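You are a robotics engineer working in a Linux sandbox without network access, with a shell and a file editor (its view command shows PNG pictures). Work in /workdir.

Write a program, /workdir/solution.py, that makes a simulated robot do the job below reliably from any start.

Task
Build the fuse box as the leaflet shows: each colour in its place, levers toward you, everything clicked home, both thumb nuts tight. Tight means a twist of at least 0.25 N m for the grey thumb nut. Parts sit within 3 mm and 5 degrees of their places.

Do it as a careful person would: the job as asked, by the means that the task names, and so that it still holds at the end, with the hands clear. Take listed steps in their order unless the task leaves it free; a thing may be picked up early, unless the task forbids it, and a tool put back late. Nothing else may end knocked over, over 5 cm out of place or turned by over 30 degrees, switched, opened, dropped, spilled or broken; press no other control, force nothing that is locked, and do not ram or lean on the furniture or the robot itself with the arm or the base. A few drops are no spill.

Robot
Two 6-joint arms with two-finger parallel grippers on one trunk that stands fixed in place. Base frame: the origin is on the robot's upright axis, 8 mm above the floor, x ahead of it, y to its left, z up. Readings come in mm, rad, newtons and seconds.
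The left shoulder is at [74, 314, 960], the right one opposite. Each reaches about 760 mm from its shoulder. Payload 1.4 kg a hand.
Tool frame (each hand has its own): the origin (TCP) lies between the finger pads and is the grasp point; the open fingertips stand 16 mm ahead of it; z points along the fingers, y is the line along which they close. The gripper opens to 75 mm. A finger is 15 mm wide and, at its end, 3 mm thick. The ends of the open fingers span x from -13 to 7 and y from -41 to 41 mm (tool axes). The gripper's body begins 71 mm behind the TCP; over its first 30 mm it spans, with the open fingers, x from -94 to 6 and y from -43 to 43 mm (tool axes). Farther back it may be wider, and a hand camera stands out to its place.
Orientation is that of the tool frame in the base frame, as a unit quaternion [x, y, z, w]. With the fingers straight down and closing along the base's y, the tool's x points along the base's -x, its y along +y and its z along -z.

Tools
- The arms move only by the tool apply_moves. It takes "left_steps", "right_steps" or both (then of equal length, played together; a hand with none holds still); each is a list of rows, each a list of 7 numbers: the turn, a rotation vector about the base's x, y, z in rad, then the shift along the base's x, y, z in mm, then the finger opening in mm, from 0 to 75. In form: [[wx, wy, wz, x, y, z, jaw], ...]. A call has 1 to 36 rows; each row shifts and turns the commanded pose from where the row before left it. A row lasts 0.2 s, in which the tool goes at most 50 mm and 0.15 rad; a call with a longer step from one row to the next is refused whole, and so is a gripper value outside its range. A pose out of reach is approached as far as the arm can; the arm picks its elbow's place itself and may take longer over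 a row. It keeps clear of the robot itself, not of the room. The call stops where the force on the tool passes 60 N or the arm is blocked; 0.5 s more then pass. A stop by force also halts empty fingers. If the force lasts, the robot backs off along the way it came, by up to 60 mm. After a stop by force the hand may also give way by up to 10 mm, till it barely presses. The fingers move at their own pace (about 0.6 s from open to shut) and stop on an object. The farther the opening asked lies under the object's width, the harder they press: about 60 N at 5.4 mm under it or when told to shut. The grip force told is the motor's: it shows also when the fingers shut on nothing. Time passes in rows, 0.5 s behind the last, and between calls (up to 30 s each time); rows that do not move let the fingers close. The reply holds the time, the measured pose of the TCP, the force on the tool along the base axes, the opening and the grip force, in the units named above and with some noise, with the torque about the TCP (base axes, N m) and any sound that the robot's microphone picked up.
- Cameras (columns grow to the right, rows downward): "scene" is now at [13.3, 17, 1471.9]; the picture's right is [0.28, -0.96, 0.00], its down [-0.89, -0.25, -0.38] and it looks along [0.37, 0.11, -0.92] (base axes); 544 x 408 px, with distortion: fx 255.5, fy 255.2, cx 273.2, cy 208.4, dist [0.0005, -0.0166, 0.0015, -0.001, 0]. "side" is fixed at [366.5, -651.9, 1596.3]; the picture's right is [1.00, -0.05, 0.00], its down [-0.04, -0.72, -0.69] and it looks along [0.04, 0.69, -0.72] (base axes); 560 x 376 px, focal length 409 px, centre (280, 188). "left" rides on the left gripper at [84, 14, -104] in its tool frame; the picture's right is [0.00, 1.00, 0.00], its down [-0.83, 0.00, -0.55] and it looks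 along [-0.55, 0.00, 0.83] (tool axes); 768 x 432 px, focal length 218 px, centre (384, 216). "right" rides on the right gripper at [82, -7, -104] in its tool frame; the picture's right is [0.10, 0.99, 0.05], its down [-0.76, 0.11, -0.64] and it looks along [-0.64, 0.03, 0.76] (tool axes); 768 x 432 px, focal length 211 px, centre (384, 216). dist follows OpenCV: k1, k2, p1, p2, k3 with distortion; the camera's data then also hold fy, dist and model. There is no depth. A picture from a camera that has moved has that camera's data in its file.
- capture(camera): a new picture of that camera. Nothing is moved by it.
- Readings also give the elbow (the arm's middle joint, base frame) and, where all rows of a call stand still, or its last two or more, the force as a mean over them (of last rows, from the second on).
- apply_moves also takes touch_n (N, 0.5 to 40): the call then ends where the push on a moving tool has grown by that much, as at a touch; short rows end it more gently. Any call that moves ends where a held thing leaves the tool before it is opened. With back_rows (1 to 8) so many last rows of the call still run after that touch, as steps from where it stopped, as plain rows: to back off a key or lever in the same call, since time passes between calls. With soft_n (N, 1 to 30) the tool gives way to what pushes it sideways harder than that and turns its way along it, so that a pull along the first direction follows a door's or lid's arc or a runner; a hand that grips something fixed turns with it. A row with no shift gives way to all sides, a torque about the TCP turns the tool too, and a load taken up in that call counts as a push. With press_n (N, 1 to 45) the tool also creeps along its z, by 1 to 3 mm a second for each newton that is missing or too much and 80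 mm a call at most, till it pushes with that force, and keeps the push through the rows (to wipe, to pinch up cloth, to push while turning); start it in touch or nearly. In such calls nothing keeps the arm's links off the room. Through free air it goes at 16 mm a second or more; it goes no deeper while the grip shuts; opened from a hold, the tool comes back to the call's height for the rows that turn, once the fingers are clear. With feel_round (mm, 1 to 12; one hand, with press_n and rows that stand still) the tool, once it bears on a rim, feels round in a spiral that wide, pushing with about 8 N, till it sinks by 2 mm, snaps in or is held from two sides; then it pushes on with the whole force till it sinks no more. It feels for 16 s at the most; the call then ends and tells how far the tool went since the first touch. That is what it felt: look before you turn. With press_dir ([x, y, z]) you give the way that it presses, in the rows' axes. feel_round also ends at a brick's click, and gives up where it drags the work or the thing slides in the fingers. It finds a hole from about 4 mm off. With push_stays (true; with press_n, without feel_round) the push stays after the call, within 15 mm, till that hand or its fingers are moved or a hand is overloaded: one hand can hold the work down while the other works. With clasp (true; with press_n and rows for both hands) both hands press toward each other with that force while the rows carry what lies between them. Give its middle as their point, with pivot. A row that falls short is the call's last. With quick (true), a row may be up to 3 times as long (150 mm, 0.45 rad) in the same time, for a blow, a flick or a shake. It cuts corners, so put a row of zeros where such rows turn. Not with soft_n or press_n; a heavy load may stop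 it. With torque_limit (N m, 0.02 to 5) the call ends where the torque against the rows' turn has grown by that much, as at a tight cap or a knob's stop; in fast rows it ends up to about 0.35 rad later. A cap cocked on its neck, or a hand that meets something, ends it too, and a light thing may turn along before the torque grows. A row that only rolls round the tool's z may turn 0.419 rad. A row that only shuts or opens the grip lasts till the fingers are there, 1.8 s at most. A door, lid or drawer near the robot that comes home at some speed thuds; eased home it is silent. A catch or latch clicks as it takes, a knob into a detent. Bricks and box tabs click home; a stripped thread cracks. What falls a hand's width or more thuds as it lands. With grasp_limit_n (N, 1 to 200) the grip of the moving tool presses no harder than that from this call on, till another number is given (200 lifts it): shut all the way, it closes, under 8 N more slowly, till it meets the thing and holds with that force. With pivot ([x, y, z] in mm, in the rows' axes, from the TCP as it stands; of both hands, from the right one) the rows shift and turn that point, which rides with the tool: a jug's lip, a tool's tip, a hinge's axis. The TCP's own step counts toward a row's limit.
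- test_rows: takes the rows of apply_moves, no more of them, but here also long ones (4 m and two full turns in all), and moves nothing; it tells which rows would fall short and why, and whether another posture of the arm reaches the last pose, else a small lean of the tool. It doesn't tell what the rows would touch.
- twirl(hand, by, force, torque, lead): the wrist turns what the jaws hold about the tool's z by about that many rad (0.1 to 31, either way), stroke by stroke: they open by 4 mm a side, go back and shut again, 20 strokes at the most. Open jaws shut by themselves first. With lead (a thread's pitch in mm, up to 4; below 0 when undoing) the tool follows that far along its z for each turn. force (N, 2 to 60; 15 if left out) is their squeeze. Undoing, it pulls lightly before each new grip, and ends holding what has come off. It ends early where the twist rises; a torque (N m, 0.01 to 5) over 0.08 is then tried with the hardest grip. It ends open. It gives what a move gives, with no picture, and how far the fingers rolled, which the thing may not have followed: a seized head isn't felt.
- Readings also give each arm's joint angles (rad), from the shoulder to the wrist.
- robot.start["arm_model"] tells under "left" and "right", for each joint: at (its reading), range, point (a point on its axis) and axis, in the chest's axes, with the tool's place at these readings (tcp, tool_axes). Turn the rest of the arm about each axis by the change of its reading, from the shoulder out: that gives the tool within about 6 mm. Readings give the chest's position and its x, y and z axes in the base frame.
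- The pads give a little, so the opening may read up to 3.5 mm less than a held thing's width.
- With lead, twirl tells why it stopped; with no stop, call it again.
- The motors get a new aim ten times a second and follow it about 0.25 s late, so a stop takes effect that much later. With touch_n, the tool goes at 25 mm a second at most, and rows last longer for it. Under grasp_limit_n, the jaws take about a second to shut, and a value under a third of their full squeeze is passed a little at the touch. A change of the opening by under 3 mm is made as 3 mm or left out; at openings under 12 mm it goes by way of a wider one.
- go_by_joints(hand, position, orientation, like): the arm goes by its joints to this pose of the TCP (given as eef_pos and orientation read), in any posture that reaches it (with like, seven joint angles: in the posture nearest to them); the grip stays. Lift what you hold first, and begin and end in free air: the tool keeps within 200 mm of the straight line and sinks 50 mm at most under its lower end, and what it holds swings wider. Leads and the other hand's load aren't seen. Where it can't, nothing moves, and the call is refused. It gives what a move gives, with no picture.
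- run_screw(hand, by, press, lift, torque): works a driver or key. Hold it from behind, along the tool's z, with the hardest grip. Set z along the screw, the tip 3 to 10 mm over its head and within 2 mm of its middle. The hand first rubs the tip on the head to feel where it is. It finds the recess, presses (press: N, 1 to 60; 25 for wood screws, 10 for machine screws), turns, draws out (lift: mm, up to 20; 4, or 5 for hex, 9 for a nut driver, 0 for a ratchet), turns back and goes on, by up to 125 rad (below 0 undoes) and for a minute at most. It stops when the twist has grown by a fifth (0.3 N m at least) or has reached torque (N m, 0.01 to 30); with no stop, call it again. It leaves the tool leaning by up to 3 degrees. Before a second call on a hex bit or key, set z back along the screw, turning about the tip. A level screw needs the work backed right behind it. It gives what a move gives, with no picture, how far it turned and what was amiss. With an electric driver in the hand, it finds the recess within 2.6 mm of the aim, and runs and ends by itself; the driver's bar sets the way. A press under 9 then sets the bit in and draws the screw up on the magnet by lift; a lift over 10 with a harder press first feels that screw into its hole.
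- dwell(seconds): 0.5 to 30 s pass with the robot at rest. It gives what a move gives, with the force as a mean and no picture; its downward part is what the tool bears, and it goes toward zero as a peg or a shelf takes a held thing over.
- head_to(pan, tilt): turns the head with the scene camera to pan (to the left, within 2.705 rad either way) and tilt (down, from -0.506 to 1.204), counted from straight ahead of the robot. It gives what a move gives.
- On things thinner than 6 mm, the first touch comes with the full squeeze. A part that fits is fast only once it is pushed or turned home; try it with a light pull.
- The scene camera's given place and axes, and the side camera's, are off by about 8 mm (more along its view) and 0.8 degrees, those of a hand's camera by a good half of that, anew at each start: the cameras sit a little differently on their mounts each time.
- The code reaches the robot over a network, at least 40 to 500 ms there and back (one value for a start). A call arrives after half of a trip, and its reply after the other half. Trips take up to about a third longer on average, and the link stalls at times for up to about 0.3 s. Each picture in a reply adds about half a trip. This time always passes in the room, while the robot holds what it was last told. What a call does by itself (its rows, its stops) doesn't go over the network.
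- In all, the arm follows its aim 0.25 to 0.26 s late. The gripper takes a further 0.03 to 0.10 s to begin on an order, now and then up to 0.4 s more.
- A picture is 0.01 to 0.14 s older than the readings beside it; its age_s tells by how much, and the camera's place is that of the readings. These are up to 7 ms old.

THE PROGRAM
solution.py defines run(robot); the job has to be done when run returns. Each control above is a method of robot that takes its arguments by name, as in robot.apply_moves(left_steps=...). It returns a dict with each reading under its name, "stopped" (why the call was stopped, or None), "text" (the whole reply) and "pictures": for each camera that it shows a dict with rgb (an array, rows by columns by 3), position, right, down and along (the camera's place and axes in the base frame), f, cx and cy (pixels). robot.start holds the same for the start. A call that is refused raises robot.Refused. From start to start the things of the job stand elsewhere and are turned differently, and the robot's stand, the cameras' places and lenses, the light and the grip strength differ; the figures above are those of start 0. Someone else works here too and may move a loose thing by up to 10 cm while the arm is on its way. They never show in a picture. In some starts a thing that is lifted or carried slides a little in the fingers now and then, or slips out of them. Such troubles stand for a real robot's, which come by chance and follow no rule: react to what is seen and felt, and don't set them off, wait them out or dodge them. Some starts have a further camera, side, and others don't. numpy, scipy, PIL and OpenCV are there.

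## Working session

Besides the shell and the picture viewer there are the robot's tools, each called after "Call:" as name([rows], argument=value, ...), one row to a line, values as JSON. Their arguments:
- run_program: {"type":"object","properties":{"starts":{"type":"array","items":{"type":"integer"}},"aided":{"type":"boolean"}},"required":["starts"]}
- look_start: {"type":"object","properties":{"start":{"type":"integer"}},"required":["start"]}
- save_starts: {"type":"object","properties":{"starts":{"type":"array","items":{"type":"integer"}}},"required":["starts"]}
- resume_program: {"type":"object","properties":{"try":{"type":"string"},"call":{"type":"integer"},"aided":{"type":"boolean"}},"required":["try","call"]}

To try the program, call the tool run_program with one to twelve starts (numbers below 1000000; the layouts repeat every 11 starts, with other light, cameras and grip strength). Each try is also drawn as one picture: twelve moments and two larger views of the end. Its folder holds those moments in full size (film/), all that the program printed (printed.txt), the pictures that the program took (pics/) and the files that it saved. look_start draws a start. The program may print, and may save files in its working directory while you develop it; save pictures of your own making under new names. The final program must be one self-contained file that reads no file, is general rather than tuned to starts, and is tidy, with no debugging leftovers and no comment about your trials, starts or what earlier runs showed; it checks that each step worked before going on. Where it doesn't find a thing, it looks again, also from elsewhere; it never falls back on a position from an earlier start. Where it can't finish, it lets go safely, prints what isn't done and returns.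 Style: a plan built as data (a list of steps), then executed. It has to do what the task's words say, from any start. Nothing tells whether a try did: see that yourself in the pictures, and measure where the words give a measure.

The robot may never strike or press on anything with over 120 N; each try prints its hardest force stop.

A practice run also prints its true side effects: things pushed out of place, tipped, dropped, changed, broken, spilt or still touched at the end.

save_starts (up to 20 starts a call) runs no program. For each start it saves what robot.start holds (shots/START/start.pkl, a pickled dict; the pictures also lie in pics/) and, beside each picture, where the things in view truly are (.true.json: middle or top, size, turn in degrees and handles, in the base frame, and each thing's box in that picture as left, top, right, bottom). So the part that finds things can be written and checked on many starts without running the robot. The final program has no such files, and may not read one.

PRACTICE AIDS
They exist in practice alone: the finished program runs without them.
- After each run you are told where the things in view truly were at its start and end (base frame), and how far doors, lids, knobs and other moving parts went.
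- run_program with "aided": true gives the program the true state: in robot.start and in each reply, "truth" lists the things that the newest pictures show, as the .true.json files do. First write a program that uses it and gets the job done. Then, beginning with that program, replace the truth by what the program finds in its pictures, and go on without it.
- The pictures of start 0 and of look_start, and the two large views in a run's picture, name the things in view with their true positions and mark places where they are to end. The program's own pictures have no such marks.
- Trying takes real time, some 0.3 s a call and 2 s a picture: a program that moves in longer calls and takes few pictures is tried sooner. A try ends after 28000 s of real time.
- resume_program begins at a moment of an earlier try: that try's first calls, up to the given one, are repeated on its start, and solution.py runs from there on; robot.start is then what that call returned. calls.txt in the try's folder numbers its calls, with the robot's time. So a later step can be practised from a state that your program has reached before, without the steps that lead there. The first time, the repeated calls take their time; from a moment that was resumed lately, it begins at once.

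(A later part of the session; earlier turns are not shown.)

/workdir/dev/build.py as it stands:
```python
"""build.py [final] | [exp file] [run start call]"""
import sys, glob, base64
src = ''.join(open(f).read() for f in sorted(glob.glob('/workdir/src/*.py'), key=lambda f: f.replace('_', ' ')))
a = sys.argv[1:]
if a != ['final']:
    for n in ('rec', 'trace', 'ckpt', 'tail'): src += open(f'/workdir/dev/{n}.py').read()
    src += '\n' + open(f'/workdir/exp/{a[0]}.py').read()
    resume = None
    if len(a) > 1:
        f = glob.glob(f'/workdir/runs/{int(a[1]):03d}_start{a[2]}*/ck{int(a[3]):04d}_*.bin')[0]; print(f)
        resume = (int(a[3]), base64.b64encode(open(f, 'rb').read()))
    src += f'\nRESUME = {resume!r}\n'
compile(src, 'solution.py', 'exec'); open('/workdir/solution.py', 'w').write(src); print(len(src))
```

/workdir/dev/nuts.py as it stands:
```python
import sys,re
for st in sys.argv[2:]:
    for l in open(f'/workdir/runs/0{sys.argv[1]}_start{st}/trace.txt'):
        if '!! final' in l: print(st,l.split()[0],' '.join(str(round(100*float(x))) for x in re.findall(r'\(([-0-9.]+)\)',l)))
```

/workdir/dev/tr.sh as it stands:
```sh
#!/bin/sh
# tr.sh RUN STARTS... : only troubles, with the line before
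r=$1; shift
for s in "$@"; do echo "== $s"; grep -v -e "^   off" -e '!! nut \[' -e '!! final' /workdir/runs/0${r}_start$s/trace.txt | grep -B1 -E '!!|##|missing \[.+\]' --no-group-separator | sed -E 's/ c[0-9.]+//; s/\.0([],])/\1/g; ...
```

```bash
cd /workdir && cat src/i_move.py
```

```text
# --------------------------------------------------------------------------------------------
# Moving and looking
# --------------------------------------------------------------------------------------------

TOUCH = 5.5     # N; an upward force over this is more than the joints' friction
TALLEST = 95    # how high a loose part may stand
DROOP = 0.06    # rad; how far a held part may come to hang down
DETOURS = [(0, 0), (60, 0), (0, 60), (60, 60), (120, 0), (0, 120), (120, 60)]   # toward the arm's root, away from the other hand


def between(A, B, mm, degrees=6.0):
    """Poses on the straight way from A to B, at most so far apart."""
    distance, angle = apart(A, B)
    count = int(max(distance / mm, angle / degrees)) + 1
    return [nudge(A, gap(A, B) * (k + 1) / count) for k in range(count)]


def swing(side, a, b, mm=42.0, degrees=7.8):
    """Poses on the way from one set of joint angles to another, at most so far apart."""
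    poses = linkage(side, np.linspace(a, b, 21))[0]
    distance, angle = np.max([apart(A, B) for A, B in zip(poses, poses[1:])], axis=0) * 20
    return list(linkage(side, np.linspace(a, b, int(max(distance / mm, angle / degrees)) + 2)[1:])[0])


def parking(hand):
    return facing(hand.side, [240, 520 * np.sign(ROOT[hand.side][1]), 970])


class Crew:
    """The robot's two hands at work in the world."""

    def __init__(self, robot):
        self.robot, self.world = robot, World(robot.start)
        self.hands = list(self.world.hands.values())
        self.clicked = False        # whether the part in work has been heard to click home, and not to pop out since

    def other(self, hand):
        return self.hands[hand is self.hands[0]]

    def play(self, hand, aims, rest=1, slack=14, **options):
        """Leads the hand through these aims, which are poses as the arm reads them."""
        aims = [hand.aim] + [T for A, B in zip([hand.aim, *aims], aims) for T in between(A, B, 48, 8.4)]
        aims += aims[-1:] * rest
        rows = [[*np.roll(gap(A, B), 3).tolist(), float(hand.jaw)] for A, B in zip(aims, aims[1:])]
        for first in range(0, len(rows), 36):
            hand.aim = aims[min(first + 36, len(rows))]
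            self.send(hand, rows[first:first + 36], **options)
            loaded = braced(hand.side, hand.reached, hand.force[2] * UP, PAD_MIDDLE)
            if apart(hand.reached, hand.aim)[0] > slack + max(2.5 * abs(hand.force[2]), 1.3 * apart(hand.reached, loaded)[0]):
                self.send(hand, [[0] * 6 + rows[-1][6:]] * 3)
                pushed = braced(hand.side, hand.reached, hand.force, PAD_MIDDLE)
                hand.aim = min(hand.aim, loaded if hand.force[2] > TOUCH else hand.reached, key=lambda T: apart(T, pushed))
                raise Setback(f'the {hand.side} arm fell short')
        if np.linalg.norm(hand.force) < TOUCH:      # the robot's own sum of all rows drifts
            hand.aim = nudge(hand.aim, 0.15 * gap(hand.aim, hand.reached))

    def send(self, hand, rows, **options):
        reply = self.robot.apply_moves(**{hand.side + '_steps': rows}, **options)
        for sound in re.findall('snap|click|pop', reply['text'].partition('heard')[2]):
            self.clicked = sound != 'pop'
        for each in self.hands:
            each.read(reply)
            if reply['stopped']:
                each.aim = each.reached
        if reply['stopped']:
            raise Setback(reply['stopped'].partition(';')[0])

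    def open(self, hand, width, **options):
        hand.jaw = min(width, 75.0)
        try:
            self.play(hand, [], rest=2, **options)
        except Setback:     # the jolt of the fingers can end a call
            self.play(hand, [], rest=2, **options)

    def aim_for(self, hand, T, spare=0.6):
        """The aim that brings the tool truly to a pose, or as near to it as the arm reaches with a margin to spare."""
        for _ in range(60):
            q, margin = hand.reach(T)
            if margin > spare:
                return linkage(hand.side, q)[0]
            if (q > LOWEST + 0.02).all() and (q < HIGHEST - 0.02).all():
                T = shift((margin - spare - 0.5) * unit((apply(T, WRIST) - ROOT[hand.side]) * [1, 1, 0])) @ T
            else:
                q = np.clip(q, LOWEST + 0.04, HIGHEST - 0.04)
                T = nudge(T, gap(T, hand.arm.place(q) @ hand.rel) * [0, 0, 0, 0.3, 0.3, 0.3])
        raise Setback('a pose is out of reach')

    def aimed_pose(self, hand):
        """Where the tool would truly be if it were at its aim."""
        return hand.arm.place(joints(hand.side, hand.aim)[0]) @ hand.rel

    def straight(self, hand, A, B, pace, spare=0.6):
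        aims = [self.aim_for(hand, T, spare) for T in [A] + between(A, B, pace)]
        return [T for a, b in zip(aims, aims[1:]) for T in between(a, b, 40)]

    def line(self, hand, T, pace=20.0, **options):
        return self.play(hand, self.straight(hand, self.aimed_pose(hand), T, pace), **options)

    def step(self, hand, vector, pace=20.0, **options):
        return self.line(hand, shift(vector) @ self.aimed_pose(hand), pace, **options)

    def settle(self, hand, T, tolerance, points=None, tries=8):
        """Corrects the aim till the points (tool frame) are where this pose has them.  Returns their miss."""
        points = np.array([[0, -15, TIP], [0, 15, TIP]]) if points is None else points
        lags = []
        for attempt in range(tries + 1):
            miss = np.linalg.norm((apply(T, points) - apply(hand.pose, points)) * [1, 1, 0.5], axis=1).max()
            lags.append(np.linalg.norm(gap(hand.pose, self.aimed_pose(hand))[:2]))
            held_up = hand.force[2] > TOUCH or lags[-1] > lags[0] + 3.5
            if miss < tolerance * (1 + 0.05 * attempt) or attempt == tries or held_up:
                return miss
            self.line(hand, nudge(self.aimed_pose(hand), gap(hand.pose, T) * (0.9 if miss > 2 else 0.65)))

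    def room_between(self, hand, poses, sunk=0.0):
        """For each pose of a hand, about its distance from the other arm, even if that sinks so far.

        The robot keeps its arms apart as it reads them, so that counts as well as where they truly are."""
        other = self.other(hand)
        true = [poses, np.array([other.pose, raised(other.pose, -sunk)])]
        read = [linkage(each.side, each.reach(T)[0])[0] for each, T in zip((hand, other), true)]
        return np.min([least_gap(arm_balls(hand.side, A), arm_balls(other.side, B)) for A, B in (true, read)], axis=(0, 2))

    def free(self, hand, poses, relief):
        """Whether the hand, with what it holds, is well clear of everything at each pose."""
        poses, part = np.array(poses), self.world.held_by(hand)
        widths = [hand.width] if part else np.linspace(0, max(hand.jaw, hand.width), 3)
        clear = np.isfinite(sum(relief.cost(poses, width, CLEAR) for width in widths))
        if part:
            points = apply(part.rel, skin([block(*zip(part.shape.low, part.shape.high), 'hand')], 12))
            clear &= (relief.over(poses, points, CLEAR) > DROOP * np.linalg.norm(points, axis=1)).all(1)
        return clear

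    def clear_above(self, hand, T, relief):
        """The lowest pose over T at which the hand is well clear."""
        poses = [raised(T, height) for height in range(0, 200, 4)]
        return poses[np.argmax(np.r_[self.free(hand, poses, relief)[:-1], True])]

    def way_to(self, hand, T, relief, sunk=0.0):
        """Aims that take the hand to a pose that is well clear, over what is in the way and round the other arm."""
        start = self.aimed_pose(hand)
        lifted = self.clear_above(hand, start, relief)
        rooms = self.room_between(hand, np.array([lifted, T]), sunk)
        enough = min(rooms[0] - 3, max(rooms[1] - 3, -5), 14 + sunk / 2)

        def detour(end, room, inward, aside, level):
            wrist = apply(end, WRIST)
            ways = unit(np.array([ROOT[hand.side] - wrist, wrist - apply(self.other(hand).pose, WRIST)]) * [1, 1, 0])
            return shift([inward, aside] @ ways * (room < 200) + max(level - end[2, 3], 0) * UP) @ end

        for sideways, extra in itertools.product(DETOURS, (-np.inf, 0, 25, 50, 80, 120, 170)):
            with suppress(Setback):
                level = max(lifted[2, 3], T[2, 3]) + extra
                A, B = (detour(end, room, *sideways, level) for end, room in zip((lifted, T), rooms))
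                up = self.straight(hand, start, lifted, 25) + self.straight(hand, lifted, A, 25, 2.7)
                a, b = (joints(hand.side, aim)[0] for aim in (up[-1], self.aim_for(hand, B, 2.7)))
                way = swing(hand.side, a + hand.arm.bends(a), b + hand.arm.bends(b), 10, 4)
                way = np.array(between(lifted, A, 10) + way + between(B, T, 10)[:-1])
                if self.room_between(hand, way, sunk).min() > enough:
                    free = self.free(hand, raised(way, 2), relief)
                    if free[min(np.argmax(free), 4):].all():
                        return up + swing(hand.side, a, b) + self.straight(hand, B, T, 25, 2.7)

    def travel(self, hand, T, relief):
        aims = self.way_to(hand, T, relief)
        if not aims:
            raise Setback(f'there is no free way for the {hand.side} hand')
        self.play(hand, aims)

    def park(self, hand):
        world = self.world
        if apart(hand.aim, parking(hand))[0] > 60:
            self.travel(hand, parking(hand), world.relief(extra=[world.unknown(TALLEST)] if world.strayed else []))

    def photo(self, hand):
        view = View(self.robot.capture(camera=hand.side)['pictures'][hand.side])
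        view.develop(hand.gain, hand.palette)
        return view

    def look(self, hand, *things):
        """Takes a picture and corrects the estimates by it.  The things named may have slid."""
        view = self.photo(hand)
        self.world.enter(hand, view)
        self.world.take_bearings(hand, view)
        for thing in things:
            self.world.catch_up(view, thing)
        self.world.observe(hand, view)
        return view

    def search_for(self, part, view):
        view.own = [item for item in view.own if item[0] is not part.shape]
        return Search([view], self.world, [part])

    def examine(self, hand, part):
        """Looks at a part from near by, to make sure of where and which way round it is."""
        view, held = self.look(hand, part), isinstance(part.parent, Hand)
        search = self.search_for(part, view)
        if part.shown >= 25:
            if not held and (part.support < 0.12 or search.has_moved(part)):
                self.world.lose(part)
                raise Setback(f'the {part.kind} is not where it was')
            if not self.make_out(search, part):
                raise Setback(f'the {part.kind} is not as it seemed')
        if held:
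            self.find_in_hand(part, view)
        return view

    def find_in_hand(self, part, view):
        """Searches a view for a held part, if that is not seen where it was taken to be."""
        pads = part.parent.pose @ shift(PAD_MIDDLE)
        if part.shown >= 25 and not part.seen and (T := self.search_for(part, view).swung(part, pads)) is not None:
            self.world.put(part, T, part.parent, spread(1.6, 2), pads)

    def make_out(self, search, part):
        """Adds what the views tell about how a part lies.  Tells whether the estimate stands."""
        poses, odds = search.rivals(part)
        part.doubts = np.maximum(part.doubts + odds, -1)
        if part.doubts.max() > 0.02:
            T, part.doubts = poses[part.doubts.argmax()], np.array([-min(part.doubts.max(), 0.15)])
        elif (T := search.out_of_step(part)) is None:
            return True
        self.world.put(part, T, part.parent, spread(1.0, 40 / part.shape.radius))
        return False

    def vantage(self, hand, target, distance, relief, toward=UP, unlike=()):
        """A tool pose whose camera sees the target from about this distance and direction, and its cost."""
        turns = np.array([turn('x', side) @ turn('y', -pitch) @ turn('z', roll) for side in (-50, -25, 0, 25, 50)
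                          for pitch in range(-15, 61, 15) for roll in range(-105, 106, 30)])
        rays = unit(np.array([[0, -0.3, 1], [-0.5, -0.25, 1], [0.5, -0.25, 1]]))
        factors = np.repeat([1, 1.25, 1.55, 1.9], len(rays))
        aims = apply(hand.camera.rel, np.tile(rays, (4, 1)) * distance * factors[:, None])
        poses = (facing(hand.side, target) @ turns[:, None] @ np.array([shift(-aim) for aim in aims])).reshape(-1, 4, 4)
        sight = (poses @ hand.camera.rel)[:, :3, 3] - target
        cost = 3 * np.tile(factors, len(turns)) - 4 * unit(sight) @ unit(toward) + reach_cost(hand, poses) * 2
        cost += 0.15 * abs(hand.reach(poses)[0] - hand.arm.q).max(1)
        for view in unlike:
            cost += 2.5 * np.exp(-(np.linalg.norm(unit(sight) - unit(view.pose[:3, 3] - target), axis=1) / 0.5) ** 2)
        some = np.argsort(cost)[:min(600, np.isfinite(cost).sum())]
        line = target + unit(sight[some])[:, None] * np.arange(25, 150, 8)[:, None]
        cost[some] += 4 * (relief.over(np.eye(4)[None], line.reshape(-1, 3), BARE).reshape(len(some), -1).min(1) < 0)
        for centre, radius in zip(apply(self.other(hand).pose, BALLS[2:, :3]), BALLS[2:, 3]):
            cost[some] += 2 * (np.linalg.norm(line - centre, axis=2).min(1) < 0.8 * radius)
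        return poses[some], cost[some]

    def look_at(self, hand, target, distance, blind=False, **wishes):
        """Brings the camera before a target.  `blind`: keeps over the height that any part may have."""
        self.go_before(hand, target, distance, blind, **wishes)
        return self.look(hand)

    def go_before(self, hand, target, distance, blind=False, **wishes):
        world = self.world
        poses, cost = self.vantage(hand, target, distance, world.relief(), **wishes)
        extra = [world.unknown(blind)] if blind else []
        extra += [(part.shape, part.pose) for part in [world.held_by(self.other(hand))] if part]
        relief = world.relief(extra=extra)
        if not world.held_by(hand):
            hand.jaw = 15.0
        room = self.room_between(hand, poses, 25)
        cost += relief.cost(poses, 15, WIDE) + np.where(room > 32, 40 / np.maximum(room, 32), np.inf)
        for k in np.argsort(cost)[:min(40, np.isfinite(cost).sum()):8]:
            aims = self.way_to(hand, poses[k], relief, 25)
            if aims:
                return self.play(hand, aims)
        raise Setback('there is no place to look from')

    def find_kit(self):
        """Takes the hands out of the way, and finds the box roughly with the head's camera."""
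        world = self.world
        for hand in self.hands:
            self.play(hand, swing(hand.side, *(joints(hand.side, T)[0] for T in (hand.aim, parking(hand)))))
        for pan in (None, 0, -0.4, 0.4):
            if pan is not None:
                self.robot.head_to(pan=pan, tilt=1.1)
            view = View(self.robot.capture(camera='scene')['pictures']['scene'])
            likeness, T = find_base(view, world.kit_shapes(), shift(480, 0, 748) @ turn('z', -90), 360, range(-40, 41, 4))
            if likeness > 0.45:
                world.put(world.board, T, None, spread(0, 0))
                return world.put(world.base, T, world.board, spread(0, 0))
        raise Setback('the box is not in sight')

    def tour(self, hand):
        """The spots that a hand looks at in a survey, with distances and directions."""
        k = -np.sign(ROOT[hand.side][1])
        spots = [(0, 0, 330, 0.3, -0.6), (0, 0, 280, 0.9, 0), (0, 0, 280, -0.3, -0.6), (70, 190, 250, 0, 0),
                 (230, 130, 260, -0.3, -0.1), (380, 130, 260, 0.5, -0.2), (400, -30, 260, 0.4, -0.2),
                 (300, -40, 250, 0, -0.7), (200, -70, 250, -0.2, 0)]
        board = self.world.board.pose
        return [(apply(board, [k * x, y, 10]), distance, board[:3, :3] @ [k * a, b, 1]) for x, y, distance, a, b in spots]

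    def survey(self):
        """Learns the arms' errors, the kit's size and colours, and where the loose parts lie."""
        world, taken = self.world, []
        for part in world.parts:
            if part.parent is world.board:
                world.lose(part)
        world.doubt()
        bare = all(part.rel is None for part in world.parts)
        for hand in self.hands:
            for number, (target, distance, toward) in enumerate(self.tour(hand)):
                self.go_before(hand, target, distance, TALLEST if number else TALLEST + 35, toward=toward)
                view = self.photo(hand)
                world.enter(hand, view)
                if bare and number < 3 and not (number and world.base.seen):
                    world.assume(hand, world.base, find_base(view, world.kit_shapes(), world.base.pose, 90, range(-9, 10, 3))[1])
                world.calibrate(hand, view)
                taken.append((hand, hand.width, view))
            self.park(hand)
            if bare:
                views = [view for each, _, view in taken if each is hand]
                gain, hand.palette = learn_colours(views, world.items())
                hand.gain = hand.gain * gain
                for view in views:
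                    view.develop(gain, hand.palette)
        world.doubt()
        for play, (hand, width, view) in itertools.product((0, 1), taken):      # for the arms, then for the views' poses
            parked = hand.arm.q
            hand.open_to(width)
            world.enter(hand, view)
            world.loosen(hand, play * spread(1, 0.25), hand.pose @ shift(WRIST))
            world.calibrate(hand, view)
            hand.arm.read(parked)
        world.fix_scale()
        search = Search([view for *_, view in taken], world)
        search.explain(world.items()[:-1])
        T, support = search.settle(Shape(leaflet_model(208, 'white')), world.scenery()[-1][1], (12, 12, 8, 5, 3))
        if support > 0.15:
            world.leaflet_rel = inv(world.board.pose) @ T
        self.spot(search, world.parts)

    def spot(self, search, parts):
        """Finds these parts in the search's views.  Devices that lie on their side are told apart last."""
        world = self.world
        for lying in (False, True):
            for part in parts:
                kind = KINDS[part.kind]
                if part.rel is not None:
                    continue
                search.explain(world.items())
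                rests = kind.rests[:1] if part.kind in ROW and not lying else kind.rests
                T = search.find(part, rests, kind.paints + ('white',) * (lying and part.kind in ROW), 0.35 if lying else 0.45)
                if T is not None:
                    world.put(part, T, world.board, spread(1.0, 40 / part.shape.radius))
                    part.doubts = np.array([kind.unlikeliness(T) - kind.unlikeliness(T @ A) for A in kind.look_alikes])
                    self.make_out(search, part)
```

```bash
cd /workdir && cp -r src bak/src_16 && python3 dev/build.py all && ls -la solution.py && df -h /workdir | tail -1 && du -sh runs
```

```text
160981
-rw-r--r-- 1 agent agent 160981 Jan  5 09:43 solution.py
/dev/vda        252G   20G   62G  25% /
18G	runs
```

Call:
run_program(starts=[109,120,110,111,113,115,108], aided=true)

```text
start 109: the program ran to its end; ended at 2310 s after 1364 calls; force stops 0; side effects: none; picture: runs/033_start109/film.png
truly, at the start (base frame, mm): cable grommet middle [419.0, -306.0, 756.0], turned -95.0 degrees; cable grommet middle [391.0, -174.0, 753.0], turned -150.0 degrees; brown comb busbar middle [635.0, 32.0, 761.0], turned -87.0 degrees; blue comb busbar middle [686.0, 35.0, 761.0], turned -87.0 degrees; fuse box cover middle [628.0, -257.0, 777.0], turned 93.0 degrees; green earth bar middle [440.0, -174.0, 755.0], turned -76.0 degrees; residual current switch middle [634.0, 414.0, 765.0], turned -96.0 degrees; twenty amp breaker middle [411.0, 396.0, 783.0], turned -89.0 degrees; sixteen amp breaker middle [526.0, 360.0, 783.0], turned 72.0 degrees; ten amp breaker middle [427.0, 313.0, 782.0], turned -97.0 degrees; sixteen amp breaker middle [565.0, 247.0, 783.0], turned -69.0 degrees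; twenty amp breaker middle [565.0, 308.0, 783.0], turned -72.0 degrees; ten amp breaker middle [413.0, 361.0, 782.0], turned 89.0 degrees; sixteen amp breaker middle [553.0, 197.0, 783.0], turned -97.0 degrees; two amp breaker middle [428.0, 253.0, 782.0], turned 93.0 degrees; night rate contactor middle [446.0, 204.0, 781.0], turned -57.0 degrees
truly, at the end (base frame, mm): cable grommet middle [589.0, -19.0, 764.0], turned -89.0 degrees; cable grommet middle [587.0, 70.0, 764.0], turned -89.0 degrees; brown comb busbar middle [465.0, 23.0, 803.0], turned -89.0 degrees; blue comb busbar middle [545.0, 25.0, 803.0], turned -89.0 degrees; fuse box cover middle [507.0, 23.0, 803.0], turned -89.0 degrees; green earth bar middle [443.0, 23.0, 775.0], turned -89.0 degrees; residual current switch middle [504.0, 104.0, 794.0], turned -89.0 degrees; twenty amp breaker middle [506.0, 6.0, 793.0], turned -88.0 degrees; sixteen amp breaker middle [505.0, 59.0, 793.0], turned -88.0 degrees; ten amp breaker middle [506.0, -12.0, 792.0], turned -89.0 degrees; sixteen amp breaker middle [505.0, 24.0, 793.0], turned -88.0 degrees; twenty amp breaker middle [505.0, 77.0, 793.0], turned -88.0 degrees; ten amp breaker middle [505.0, 42.0, 792.0], turned -88.0 degrees; sixteen amp breaker middle [506.0, -30.0, 793.0], turned -88.0 degrees; two amp breaker middle [507.0, -48.0, 792.0], turned -88.0 degrees; night rate contactor middle [507.0, -66.0, 791.0], turned -89.0 degrees
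calls 1365 cpu 296

start 120: the program ran to its end; ended at 8836 s after 4765 calls; force stops 0; side effects: none; picture: runs/033_start120/film.png
truly, at the start (base frame, mm): cable grommet middle [419.0, -306.0, 756.0], turned -95.0 degrees; cable grommet middle [390.0, -174.0, 752.0], turned -149.0 degrees; brown comb busbar middle [635.0, 32.0, 761.0], turned -87.0 degrees; blue comb busbar middle [686.0, 35.0, 761.0], turned -87.0 degrees; fuse box cover middle [628.0, -257.0, 777.0], turned 93.0 degrees; green earth bar middle [440.0, -174.0, 755.0], turned -76.0 degrees; residual current switch middle [634.0, 414.0, 765.0], turned -96.0 degrees; twenty amp breaker middle [411.0, 396.0, 783.0], turned -89.0 degrees; sixteen amp breaker middle [526.0, 360.0, 783.0], turned 72.0 degrees; ten amp breaker middle [427.0, 313.0, 782.0], turned -97.0 degrees; sixteen amp breaker middle [565.0, 247.0, 783.0], turned -69.0 degrees; twenty amp breaker middle [565.0, 308.0, 783.0], turned -72.0 degrees; ten amp breaker middle [413.0, 361.0, 782.0], turned 89.0 degrees; sixteen amp breaker middle [553.0, 197.0, 783.0], turned -97.0 degrees; two amp breaker middle [428.0, 253.0, 782.0], turned 93.0 degrees; night rate contactor middle [446.0, 204.0, 781.0], turned -57.0 degrees
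truly, at the end (base frame, mm): cable grommet middle [601.0, 37.0, 764.0], turned -89.0 degrees; cable grommet middle [598.0, 125.0, 764.0], turned -88.0 degrees; brown comb busbar middle [476.0, 78.0, 803.0], turned -89.0 degrees; blue comb busbar middle [557.0, 80.0, 803.0], turned -89.0 degrees; fuse box cover middle [518.0, 80.0, 803.0], turned -89.0 degrees; green earth bar middle [454.0, 78.0, 775.0], turned -88.0 degrees; residual current switch middle [515.0, 160.0, 794.0], turned -88.0 degrees; twenty amp breaker middle [516.0, 133.0, 793.0], turned -89.0 degrees; sixteen amp breaker middle [516.0, 115.0, 793.0], turned -88.0 degrees; ten amp breaker middle [415.0, 344.0, 782.0], turned -86.0 degrees; sixteen amp breaker middle [517.0, 79.0, 793.0], turned -89.0 degrees; twenty amp breaker middle [517.0, 61.0, 793.0], turned -88.0 degrees; ten amp breaker middle [516.0, 97.0, 792.0], turned -89.0 degrees; sixteen amp breaker middle [415.0, -259.0, 756.0], turned 178.0 degrees; two amp breaker middle [550.0, 16.0, 768.0], turned -179.0 degrees; night rate contactor middle [313.0, 220.0, 747.0], turned -89.0 degrees
failed yellow 1433
failed blue 2229
failed green 3414
failed orange 4187
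calls 4766 cpu 1605

start 110: the program ran to its end; ended at 2334 s after 1370 calls; force stops 0; side effects: none; picture: runs/033_start110/film.png
truly, at the start (base frame, mm): cable grommet middle [435.0, -151.0, 750.0], turned 117.0 degrees; cable grommet middle [461.0, -268.0, 741.0], turned -26.0 degrees; brown comb busbar middle [597.0, 217.0, 753.0], turned 118.0 degrees; blue comb busbar middle [588.0, 359.0, 744.0], turned 92.0 degrees; fuse box cover middle [619.0, -77.0, 770.0], turned 101.0 degrees; green earth bar middle [427.0, -87.0, 747.0], turned 10.0 degrees; residual current switch middle [570.0, 560.0, 758.0], turned 60.0 degrees; twenty amp breaker middle [334.0, 526.0, 776.0], turned 100.0 degrees; sixteen amp breaker middle [385.0, 324.0, 776.0], turned 95.0 degrees; ten amp breaker middle [444.0, 520.0, 776.0], turned -90.0 degrees; sixteen amp breaker middle [354.0, 379.0, 776.0], turned -81.0 degrees; twenty amp breaker middle [457.0, 445.0, 776.0], turned -77.0 degrees; ten amp breaker middle [330.0, 482.0, 776.0], turned 88.0 degrees; sixteen amp breaker middle [469.0, 375.0, 776.0], turned 102.0 degrees; two amp breaker middle [450.0, 410.0, 775.0], turned -73.0 degrees; night rate contactor middle [352.0, 430.0, 775.0], turned 106.0 degrees
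truly, at the end (base frame, mm): cable grommet middle [536.0, 246.0, 757.0], turned 102.0 degrees; brown comb busbar middle [429.0, 178.0, 796.0], turned 102.0 degrees; blue comb busbar middle [506.0, 194.0, 796.0], turned 102.0 degrees; fuse box cover middle [468.0, 187.0, 796.0], turned -78.0 degrees; green earth bar middle [407.0, 173.0, 768.0], turned 102.0 degrees; residual current switch middle [450.0, 262.0, 787.0], turned -77.0 degrees; twenty amp breaker middle [456.0, 237.0, 786.0], turned -77.0 degrees; sixteen amp breaker middle [467.0, 186.0, 786.0], turned -78.0 degrees; ten amp breaker middle [474.0, 151.0, 785.0], turned -78.0 degrees; sixteen amp breaker middle [460.0, 220.0, 786.0], turned -78.0 degrees; twenty amp breaker middle [471.0, 168.0, 786.0], turned -78.0 degrees; ten amp breaker middle [463.0, 203.0, 785.0], turned -78.0 degrees; sixteen amp breaker middle [478.0, 134.0, 786.0], turned -78.0 degrees; two amp breaker middle [482.0, 117.0, 785.0], turned -77.0 degrees; night rate contactor middle [486.0, 100.0, 784.0], turned -77.0 degrees; circuit name strip middle [423.0, 177.0, 814.0], turned -78.0 degrees
calls 1371 cpu 257

start 111: the program ran to its end; ended at 2469 s after 1274 calls; force stops 0; side effects: none; picture: runs/033_start111/film.png
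truly, at the start (base frame, mm): cable grommet middle [428.0, -105.0, 751.0], turned 107.0 degrees; cable grommet middle [538.0, -176.0, 751.0], turned -116.0 degrees; brown comb busbar middle [645.0, 428.0, 736.0], turned 102.0 degrees; blue comb busbar middle [648.0, 246.0, 757.0], turned 104.0 degrees; fuse box cover middle [624.0, -45.0, 772.0], turned 97.0 degrees; green earth bar middle [417.0, 7.0, 750.0], turned -86.0 degrees; residual current switch middle [491.0, 668.0, 760.0], turned 128.0 degrees; twenty amp breaker middle [361.0, 394.0, 778.0], turned 109.0 degrees; sixteen amp breaker middle [465.0, 421.0, 778.0], turned -61.0 degrees; ten amp breaker middle [461.0, 466.0, 777.0], turned 107.0 degrees; sixteen amp breaker middle [348.0, 498.0, 778.0], turned -97.0 degrees; twenty amp breaker middle [485.0, 513.0, 778.0], turned 98.0 degrees; ten amp breaker middle [464.0, 554.0, 777.0], turned 108.0 degrees; sixteen amp breaker middle [357.0, 449.0, 778.0], turned -80.0 degrees; two amp breaker middle [345.0, 584.0, 777.0], turned 47.0 degrees; night rate contactor middle [280.0, 528.0, 749.0], turned -170.0 degrees
truly, at the end (base frame, mm): cable grommet middle [530.0, 295.0, 759.0], turned 100.0 degrees; cable grommet middle [546.0, 208.0, 759.0], turned 100.0 degrees; brown comb busbar middle [417.0, 231.0, 798.0], turned -80.0 degrees; blue comb busbar middle [496.0, 244.0, 798.0], turned -80.0 degrees; fuse box cover middle [458.0, 238.0, 798.0], turned -80.0 degrees; green earth bar middle [395.0, 226.0, 770.0], turned -80.0 degrees; residual current switch middle [443.0, 316.0, 789.0], turned -81.0 degrees; twenty amp breaker middle [447.0, 290.0, 788.0], turned -81.0 degrees; sixteen amp breaker middle [457.0, 237.0, 788.0], turned -80.0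 degrees; ten amp breaker middle [453.0, 255.0, 787.0], turned -80.0 degrees; sixteen amp breaker middle [466.0, 184.0, 788.0], turned -80.0 degrees; twenty amp breaker middle [460.0, 220.0, 788.0], turned -80.0 degrees; ten amp breaker middle [463.0, 202.0, 787.0], turned -79.0 degrees; sixteen amp breaker middle [450.0, 272.0, 788.0], turned -80.0 degrees; two amp breaker middle [469.0, 167.0, 787.0], turned -80.0 degrees; night rate contactor middle [472.0, 149.0, 786.0], turned -80.0 degrees
calls 1275 cpu 278

start 113: the program ran to its end; ended at 2940 s after 1693 calls; force stops 0; side effects: none; picture: runs/033_start113/film.png
truly, at the start (base frame, mm): cable grommet middle [361.0, -408.0, 751.0], turned -108.0 degrees; cable grommet middle [482.0, -541.0, 743.0], turned 160.0 degrees; brown comb busbar middle [634.0, -120.0, 757.0], turned -100.0 degrees; blue comb busbar middle [657.0, -143.0, 746.0], turned 80.0 degrees; fuse box cover middle [555.0, -375.0, 771.0], turned 79.0 degrees; green earth bar middle [374.0, -330.0, 749.0], turned 168.0 degrees; residual current switch middle [740.0, 267.0, 760.0], turned 111.0 degrees; twenty amp breaker middle [592.0, 111.0, 777.0], turned -88.0 degrees; sixteen amp breaker middle [502.0, 209.0, 777.0], turned 97.0 degrees; ten amp breaker middle [510.0, 291.0, 776.0], turned -107.0 degrees; sixteen amp breaker middle [499.0, 175.0, 777.0], turned -86.0 degrees; twenty amp breaker middle [598.0, 161.0, 777.0], turned 68.0 degrees; ten amp breaker middle [503.0, 136.0, 776.0], turned -80.0 degrees; sixteen amp breaker middle [482.0, 60.0, 777.0], turned -112.0 degrees; two amp breaker middle [609.0, 55.0, 776.0], turned -69.0 degrees; night rate contactor middle [616.0, 221.0, 775.0],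 turned 98.0 degrees
truly, at the end (base frame, mm): cable grommet middle [592.0, -48.0, 759.0], turned 84.0 degrees; brown comb busbar middle [474.0, -80.0, 796.0], turned -95.0 degrees; blue comb busbar middle [550.0, -88.0, 796.0], turned 85.0 degrees; fuse box cover middle [512.0, -82.0, 796.0], turned -95.0 degrees; green earth bar middle [452.0, -78.0, 769.0], turned 85.0 degrees; residual current switch middle [518.0, -8.0, 787.0], turned -96.0 degrees; twenty amp breaker middle [510.0, -100.0, 787.0], turned -95.0 degrees; sixteen amp breaker middle [507.0, -134.0, 786.0], turned -95.0 degrees; ten amp breaker middle [513.0, -67.0, 786.0], turned -96.0 degrees; sixteen amp breaker middle [511.0, -83.0, 786.0], turned -95.0 degrees; twenty amp breaker middle [516.0, -33.0, 787.0], turned -96.0 degrees; ten amp breaker middle [508.0, -117.0, 786.0], turned -95.0 degrees; sixteen amp breaker middle [514.0, -50.0, 786.0], turned -96.0 degrees; two amp breaker middle [505.0, -151.0, 785.0], turned -95.0 degrees; night rate contactor middle [504.0, -167.0, 785.0], turned -95.0 degrees; circuit name strip middle [468.0, -78.0, 814.0], turned -95.0 degrees
calls 1694 cpu 366

start 115: the program ran to its end; ended at 3177 s after 1431 calls; force stops 0; side effects: none; picture: runs/033_start115/film.png
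truly, at the start (base frame, mm): cable grommet middle [357.0, -424.0, 753.0], turned -65.0 degrees; cable grommet middle [393.0, -521.0, 751.0], turned -64.0 degrees; brown comb busbar middle [631.0, -94.0, 748.0], turned 80.0 degrees; blue comb busbar middle [677.0, -142.0, 739.0], turned -104.0 degrees; fuse box cover middle [534.0, -397.0, 773.0], turned 79.0 degrees; green earth bar middle [364.0, -316.0, 752.0], turned -67.0 degrees; residual current switch middle [649.0, 247.0, 761.0], turned 60.0 degrees; twenty amp breaker middle [454.0, 108.0, 779.0], turned -103.0 degrees; sixteen amp breaker middle [570.0, 175.0, 778.0], turned 95.0 degrees; ten amp breaker middle [485.0, 248.0, 778.0], turned 93.0 degrees; sixteen amp breaker middle [461.0, 146.0, 778.0], turned -116.0 degrees; twenty amp breaker middle [542.0, 21.0, 779.0], turned 71.0 degrees; ten amp breaker middle [470.0, 192.0, 778.0], turned -100.0 degrees; sixteen amp breaker middle [442.0, 37.0, 778.0], turned -115.0 degrees; two amp breaker middle [557.0, 129.0, 777.0], turned -101.0 degrees; night rate contactor middle [548.0, 78.0, 777.0], turned 72.0 degrees
truly, at the end (base frame, mm): cable grommet middle [558.0, -96.0, 761.0], turned -100.0 degrees; cable grommet middle [543.0, -178.0, 761.0], turned 80.0 degrees; brown comb busbar middle [438.0, -118.0, 797.0], turned -100.0 degrees; blue comb busbar middle [512.0, -131.0, 797.0], turned -100.0 degrees; fuse box cover middle [474.0, -126.0, 797.0], turned -100.0 degrees; green earth bar middle [417.0, -114.0, 771.0], turned 80.0 degrees; residual current switch middle [488.0, -50.0, 789.0], turned -100.0 degrees; twenty amp breaker middle [483.0, -75.0, 788.0], turned -100.0 degrees; sixteen amp breaker middle [466.0, -174.0, 788.0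], turned -101.0 degrees; ten amp breaker middle [469.0, -157.0, 787.0], turned -100.0 degrees; sixteen amp breaker middle [475.0, -124.0, 788.0], turned -101.0 degrees; twenty amp breaker middle [472.0, -141.0, 788.0], turned -100.0 degrees; ten amp breaker middle [478.0, -108.0, 787.0], turned -100.0 degrees; sixteen amp breaker middle [480.0, -91.0, 788.0], turned -100.0 degrees; two amp breaker middle [463.0, -190.0, 787.0], turned -100.0 degrees; night rate contactor middle [460.0, -206.0, 786.0], turned -100.0 degrees
calls 1432 cpu 382

start 108: the program ran to its end; ended at 2429 s after 1331 calls; force stops 0; side effects: none; picture: runs/033_start108/film.png
truly, at the start (base frame, mm): cable grommet middle [460.0, -110.0, 749.0], turned -40.0 degrees; cable grommet middle [460.0, -175.0, 749.0], turned -36.0 degrees; brown comb busbar middle [628.0, 208.0, 744.0], turned -75.0 degrees; blue comb busbar middle [689.0, 208.0, 739.0], turned -82.0 degrees; fuse box cover middle [634.0, -35.0, 769.0], turned 101.0 degrees; green earth bar middle [457.0, -30.0, 748.0], turned 102.0 degrees; residual current switch middle [567.0, 587.0, 757.0], turned 179.0 degrees; twenty amp breaker middle [502.0, 445.0, 775.0], turned -78.0 degrees; sixteen amp breaker middle [387.0, 358.0, 775.0], turned -87.0 degrees; ten amp breaker middle [485.0, 487.0, 774.0], turned -97.0 degrees; sixteen amp breaker middle [494.0, 383.0, 775.0], turned -56.0 degrees; twenty amp breaker middle [372.0, 482.0, 775.0], turned -81.0 degrees; ten amp breaker middle [392.0, 423.0, 774.0], turned 78.0 degrees; sixteen amp breaker middle [365.0, 512.0, 775.0], turned -82.0 degrees; two amp breaker middle [359.0, 571.0, 774.0], turned 113.0 degrees; night rate contactor middle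 [463.0, 537.0, 773.0], turned 104.0 degrees
truly, at the end (base frame, mm): cable grommet middle [548.0, 273.0, 756.0], turned -79.0 degrees; cable grommet middle [563.0, 190.0, 756.0], turned 100.0 degrees; brown comb busbar middle [442.0, 210.0, 794.0], turned 100.0 degrees; blue comb busbar middle [517.0, 224.0, 794.0], turned -80.0 degrees; fuse box cover middle [480.0, 218.0, 794.0], turned -80.0 degrees; green earth bar middle [421.0, 206.0, 767.0], turned 101.0 degrees; residual current switch middle [465.0, 292.0, 785.0], turned -80.0 degrees; twenty amp breaker middle [482.0, 200.0, 784.0], turned -80.0 degrees; sixteen amp breaker middle [473.0, 250.0, 784.0], turned -80.0 degrees; ten amp breaker middle [485.0, 184.0, 783.0], turned -80.0 degrees; sixteen amp breaker middle [488.0, 167.0, 784.0], turned -80.0 degrees; twenty amp breaker middle [470.0, 267.0, 784.0], turned -80.0 degrees; ten amp breaker middle [476.0, 234.0, 783.0], turned -80.0 degrees; sixteen amp breaker middle [479.0, 217.0, 784.0], turned -80.0 degrees; two amp breaker middle [491.0, 150.0, 783.0], turned -80.0 degrees; night rate contactor middle [494.0, 134.0, 783.0], turned -79.0 degrees
calls 1332 cpu 337
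```

```bash
cd /workdir && N=25 W=120 dev/tr.sh 033 109 110 111 113 115 108; python3 dev/nuts.py 033 109 110 111 113 115 108 120
```

```text
== 109
== 110
== 111
== 113
== 115
== 108grep: /workdir/runs/0033_start109/trace.txt: No such file or directory
grep: /workdir/runs/0033_start110/trace.txt: No such file or directory
grep: /workdir/runs/0033_start111/trace.txt: No such file or directory
grep: /workdir/runs/0033_start113/trace.txt: No such file or directory
grep: /workdir/runs/0033_start115/trace.txt: No such file or directory
grep: /workdir/runs/0033_start108/trace.txt: No such file or directory
Traceback (most recent call last):
  File "/workdir/dev/nuts.py", line 3, in <module>
    for l in open(f'/workdir/runs/0{sys.argv[1]}_start{st}/trace.txt'):
             ~~~~^^^^^^^^^^^^^^^^^^^^^^^^^^^^^^^^^^^^^^^^^^^^^^^^^^^^^
FileNotFoundError: [Errno 2] No such file or directory: '/workdir/runs/0033_start109/trace.txt'
```

```bash
cd /workdir && N=160 W=110 dev/tr.sh 033 120
```

```text
== 120grep: /workdir/runs/0033_start120/trace.txt: No such file or directory
```

```bash
cd /workdir && N=25 W=120 dev/tr.sh 33 109 110 111 113 115 108; python3 dev/nuts.py 33 109 110 111 113 115 108 120
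```

```text
== 109
[707] orange pick r at[6,0,54] yy z[-0.3,0,-1] sk0 lean15
[717] !! stopped in row 3 (right hand): the held thing left the tool
[717] !! orange has slipped out
[1207] nut fit
## calls 1365 cpu 296
== 110
[713] brown busbar pick l at[0,0,9] yy z[-0.3,0,-1] sk-6 lean14
[715] !! brown busbar is not where it was
[1225] nut fit
## calls 1371 cpu 257
== 111
[139] earth bar pick l at[0,0,7] yy z[0,0,-1] sk0 lean1
[141] !! earth bar is not where it was
[1146] nut fit
## calls 1275 cpu 278
== 113
[1066] blue busbar pick l at[67,-4,2] yz z[0,1,0] sk0 lean0
[1069] !! blue busbar is not where it was
[1143] cover pick l at[-111,5,48] yx z[0,-0,-1] sk0 lean10
[1146] !! cover is not where it was
[1550] nut fit
## calls 1694 cpu 366
== 115
[154] switch lay [310,240]
[156] !! switch has slid in the fingers
[1095] nut pick l at[0,0,11] yy z[-0.5,0,-0.8] sk0 lean32
[1098] !! nut is not where it was
[1304] nut fit
## calls 1432 cpu 382
== 108
[708] brown busbar pick l at[-51,-4,2] yz z[0,1,0] sk0 lean11
[710] !! brown busbar is not as it seemed
[834] blue busbar pick r at[68,0,2] yz z[-0.3,1,0] sk0 lean23
[837] !! blue busbar is not where it was
[1200] nut fit
## calls 1332 cpu 337
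109 [1188] 15 16 21 22 21 26 27 27 40 31 28 40 46 40 45 51
109 [1357] 16 23 26 27 27 19 32 39 41 38 47 53 61
110 [1207] 17 24 29 24 20 23 16 22 29 27 29 25 30 30 35 33 35 30 41 38 42 36 43 44 43 49 48
110 [1365] 13 21 35 32 35 40 61 50
111 [1126] 28 37 38 36 39 39 39 46 50 40 47
111 [1269] 19 18 35 28 34 44 49 51 55
113 [1503] 18 16 20 14 22 18 25 23 27 29 28 32 33 36 30 27 27 26 35 34 35 36 37 33 32 34 30 41 32
113 [1529] 25 33 33 35 29 28 26 26 23 21 32 30 43 50 51
113 [1686] 11 11 18 13 20 16 20 25 24 28 42 29 30 30 33 35 40 41 42 43 46 45 46
115 [1261] 16 22 33 40 72 41
115 [1424] 28 26 30 31 31 33 33 33 39 36 36 39 40 46 44 44 46
108 [1183] 27 30 33 34 34 41 42 42 44 45 46 50
108 [1326] 11 20 21 31 34 62 67
120 [4569] 33 39 24 26 18 44 67 38 27 38 45 45 50 50
120 [4758] 10 14 27 24 21 32 33 36 38 35 39 44 65
```

```bash
cd /workdir && N=160 W=110 dev/tr.sh 33 120; cat src/k_job.py
```

```text
== 120
[506] yellow fit
[507] !! stopped in row 6 (left hand): the held thing left the tool
[507] !! yellow has slipped out
[527] yellow fit
[528] !! stopped in row 6 (left hand): the held thing left the tool
[528] !! yellow has slipped out
[536] green pick l at[0,0,55] yy z[0,0,-1] sk0 lean0
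[538] !! green is not where it was
[546] yellow pick l at[7,0,60] yy z[-0.7,0,0.7] sk0 lean51
[550] !! yellow is not where it was
[558] yellow pick l at[-3,-41,22] yz z[0.7,0.7,0] sk0 lean45
[574] !! yellow is not as it seemed
[623] yellow fit
[752] !! yellow is not home
[765] yellow fit
[888] !! yellow is not home
[902] yellow fit
[1030] !! yellow is not home
[1071] yellow pick r at[5,0,55] yy z[-0.7,0,-0.7] sk0 lean45
[1081] !! stopped in row 5 (right hand): the held thing left the tool
[1081] !! yellow has slipped out
[1127] !! it is not in sight
[1173] !! it is not in sight
[1219] !! it is not in sight
[1265] !! no way to bring it is found
[1311] !! no way to bring it is found
[1357] !! it is not in sight
[1384] yellow pick r at[-3,33,22] yz z[0.7,-0.7,0] sk0 lean45
[1387] !! yellow is not where it was
[1433] !! it is not in sight
## failed yellow 1433
[1447] blue fit
[1497] !! left arm fell short
[1497] blue fit
[1522] !! blue has slid in the fingers
[1522] blue fit
[1525] !! blue has slid in the fingers
[1525] blue fit
[1527] !! left arm fell short
[1527] blue fit
[1529] !! left arm fell short
[1529] blue fit
[1531] !! left arm fell short
[1531] blue fit
[1533] !! left arm fell short
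[1533] blue fit
[1535] !! left arm fell short
[1535] blue fit
[1537] !! left arm fell short
[1537] blue fit
[1539] !! left arm fell short
[1732] blue lay [309,278]
[1744] !! blue does not go into its place
[1843] blue lay [329,-220]
[1856] !! blue does not go into its place
[1952] blue lay [347,-246]
[1968] !! blue does not go into its place
[1968] blue pick r at[0,0,55] yy z[-0.5,0,-0.9] sk0 lean32
[1968] !! there is no free way for the right hand
[1968] blue pick r at[0,0,62] yy z[-0.7,0,-0.7] sk0 lean17
[1970] !! blue is not where it was
[2079] blue lay [326,212]
[2097] !! blue does not go into its place
[2194] blue lay [346,-208]
[2207] !! blue does not go into its place
[2207] blue pick r at[9,0,55] yy z[-0.7,0,-0.7] sk0 lean45
[2218] !! fingers do not get round the blue
[2228] blue fit
[2229] !! stopped in row 11 (right hand): the held thing left the tool
[2229] !! blue has slipped out
## failed blue 2229
[2237] green pick l at[0,-33,22] yz z[-1,0,0] sk0 lean8
[2240] !! green is not as it seemed
[2392] green lay [324,227]
[2407] !! green does not go into its place
[2407] green pick r at[0,0,55] yy z[-0.5,0,-0.9] sk0 lean32
[2409] !! green is not where it was
[2418] green pick l at[0,0,55] yy z[0.7,0,-0.7] sk0 lean45
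[2418] !! there is no free way for the left hand
[2418] green pick l at[0,0,55] yy z[0.9,0,-0.5] sk0 lean30
[2422] !! green is not as it seemed
[2439] green fit
[2449] !! green has slid in the fingers
[2449] green lay [310,-220]
[2452] !! green has slid in the fingers
[2452] green fit
[2454] !! green has slid in the fingers
[2454] green lay [310,-220]
[2456] !! green has slid in the fingers
[2456] green fit
[2466] !! green has slid in the fingers
[2683] green lay [309,-150]
[2696] !! green does not go into its place
[2696] green pick r at[0,0,55] yy z[-0.5,0,-0.9] sk0 lean30
[2708] !! fingers shut to 0.0 mm, not 44.2 mm
[2716] !! right arm fell short
[2824] green lay [326,-189]
[2835] !! green does not go into its place
[2846] green fit
[2922] !! green has slid in the fingers
[3030] green lay [411,307]
[3043] !! green does not go into its place
[3043] green pick l at[-10,0,55] yy z[0.5,0,-0.9] sk0 lean50
[3055] !! fingers shut to 0.0 mm, not 44.2 mm
[3190] green lay [410,340]
[3203] !! green does not go into its place
[3296] green lay [410,340]
[3308] !! green does not go into its place
[3402] green lay [410,340]
[3414] !! green does not go into its place
## failed green 3414
[3414] orange pick r at[3,37,22] yz z[-0.7,-0.7,0] sk0 lean45
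[3417] !! orange is not where it was
[3425] !! no way to bring it is found
[3471] !! no way to bring it is found
[3517] !! no way to bring it is found
[3563] !! no way to bring it is found
[3609] !! no way to bring it is found
[3644] orange pick r at[0,0,55] yy z[0.7,0,-0.7] sk0 lean45
[3646] !! orange is not as it seemed
[3646] orange drag r from[424,200,9] by[0,-40,0] turn0 at[-11,15,34] lean40
[3649] !! orange is not where it was
[3657] !! no way to bring it is found
[3684] cover pick r at[-117,-12,54] yx z[0,-0.7,-0.7] sk0 lean2
[3687] !! cover is not where it was
[3773] !! no way to bring it is found
[3819] !! no way to bring it is found
[3865] !! no way to bring it is found
[3911] !! no way to bring it is found
[3957] !! no way to bring it is found
[4003] !! no way to bring it is found
[4049] !! no way to bring it is found
[4095] !! no way to bring it is found
[4141] !! no way to bring it is found
[4187] !! no way to bring it is found
## failed orange 4187
[4588] nut fit
## calls 4766 cpu 1605


# --------------------------------------------------------------------------------------------
# The job
# --------------------------------------------------------------------------------------------

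@dataclass(frozen=True)
class Step:
    kind: str
    place: tuple            # in the box
    entry: float            # the height over its place at which the part is lined up
    abuts: bool = False     # whether it has to slide down along a neighbour on its left
    release: float = 0.0    # the height at which it is let go, if the fingers cannot follow it down
    push: tuple = None      # the point on it where fingertips can push it home
    snaps: bool = False     # whether it clicks when it is home
    proud: float = 1.6      # how high it may stand before that push without being caught on a rim
    on: str = None          # the fitted part that bears it, if that has some play
    hinders: str = None     # parts that it might shut in, and that are moved out of its lee first
    thread: float = 0.0     # the height from which it is screwed down


def device_step(kind, slot, entry=8):
    return Step(kind, (slot * PITCH, 0, 6.2), entry, abuts=True, push=(0, 3, 64), snaps=True, proud=4.5)


PLAN = [
    Step('grommet', (-43.5, 80.25, 5), 20, release=8, push=(0, 0, 16.2)),
    Step('grommet', (43.5, 80.25, 5), 20, release=8, push=(0, 0, 16.2)),
    Step('earth bar', (0, EARTH_Y, 15.8), 12, push=(0, 0, 15), snaps=True, proud=3.5),
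    device_step('switch', -4.5),
    *[device_step(colour, slot) for slot, colour in enumerate(ROW[:-1], -3)],
    device_step(ROW[-1], 5, entry=22),
    Step('brown busbar', (0, -39.1, 48.8), 9, push=(0, 0, 11)),
    Step('blue busbar', (0, 39.1, 48.8), 9, push=(0, 0, 11)),
    Step('cover', (0, 0, 22.3), 19, push=(0, -30, 42.9), hinders='nut'),
    Step('strip', (0, STRIP_Y, 65.2), 5, push=(0, 0, 9.8), snaps=True, proud=4.5, on='cover'),
    Step('nut', (-STUD_X, STUD_Y, 65.2), 16, release=7, thread=7),
    Step('nut', (STUD_X, STUD_Y, 65.2), 16, release=7, thread=7),
]


def run(robot):
    fitter, steps = Fitter(robot), list(PLAN)
    try:
        fitter.find_kit()
        fitter.survey()
        while steps and fitter.bring(steps[0]):
            steps.pop(0)
        fitter.withdraw()
    except Setback as trouble:
        print(trouble)
    print('Not fitted: ' + ', '.join(step.kind for step in steps) if steps else 'The fuse box is built.')
```

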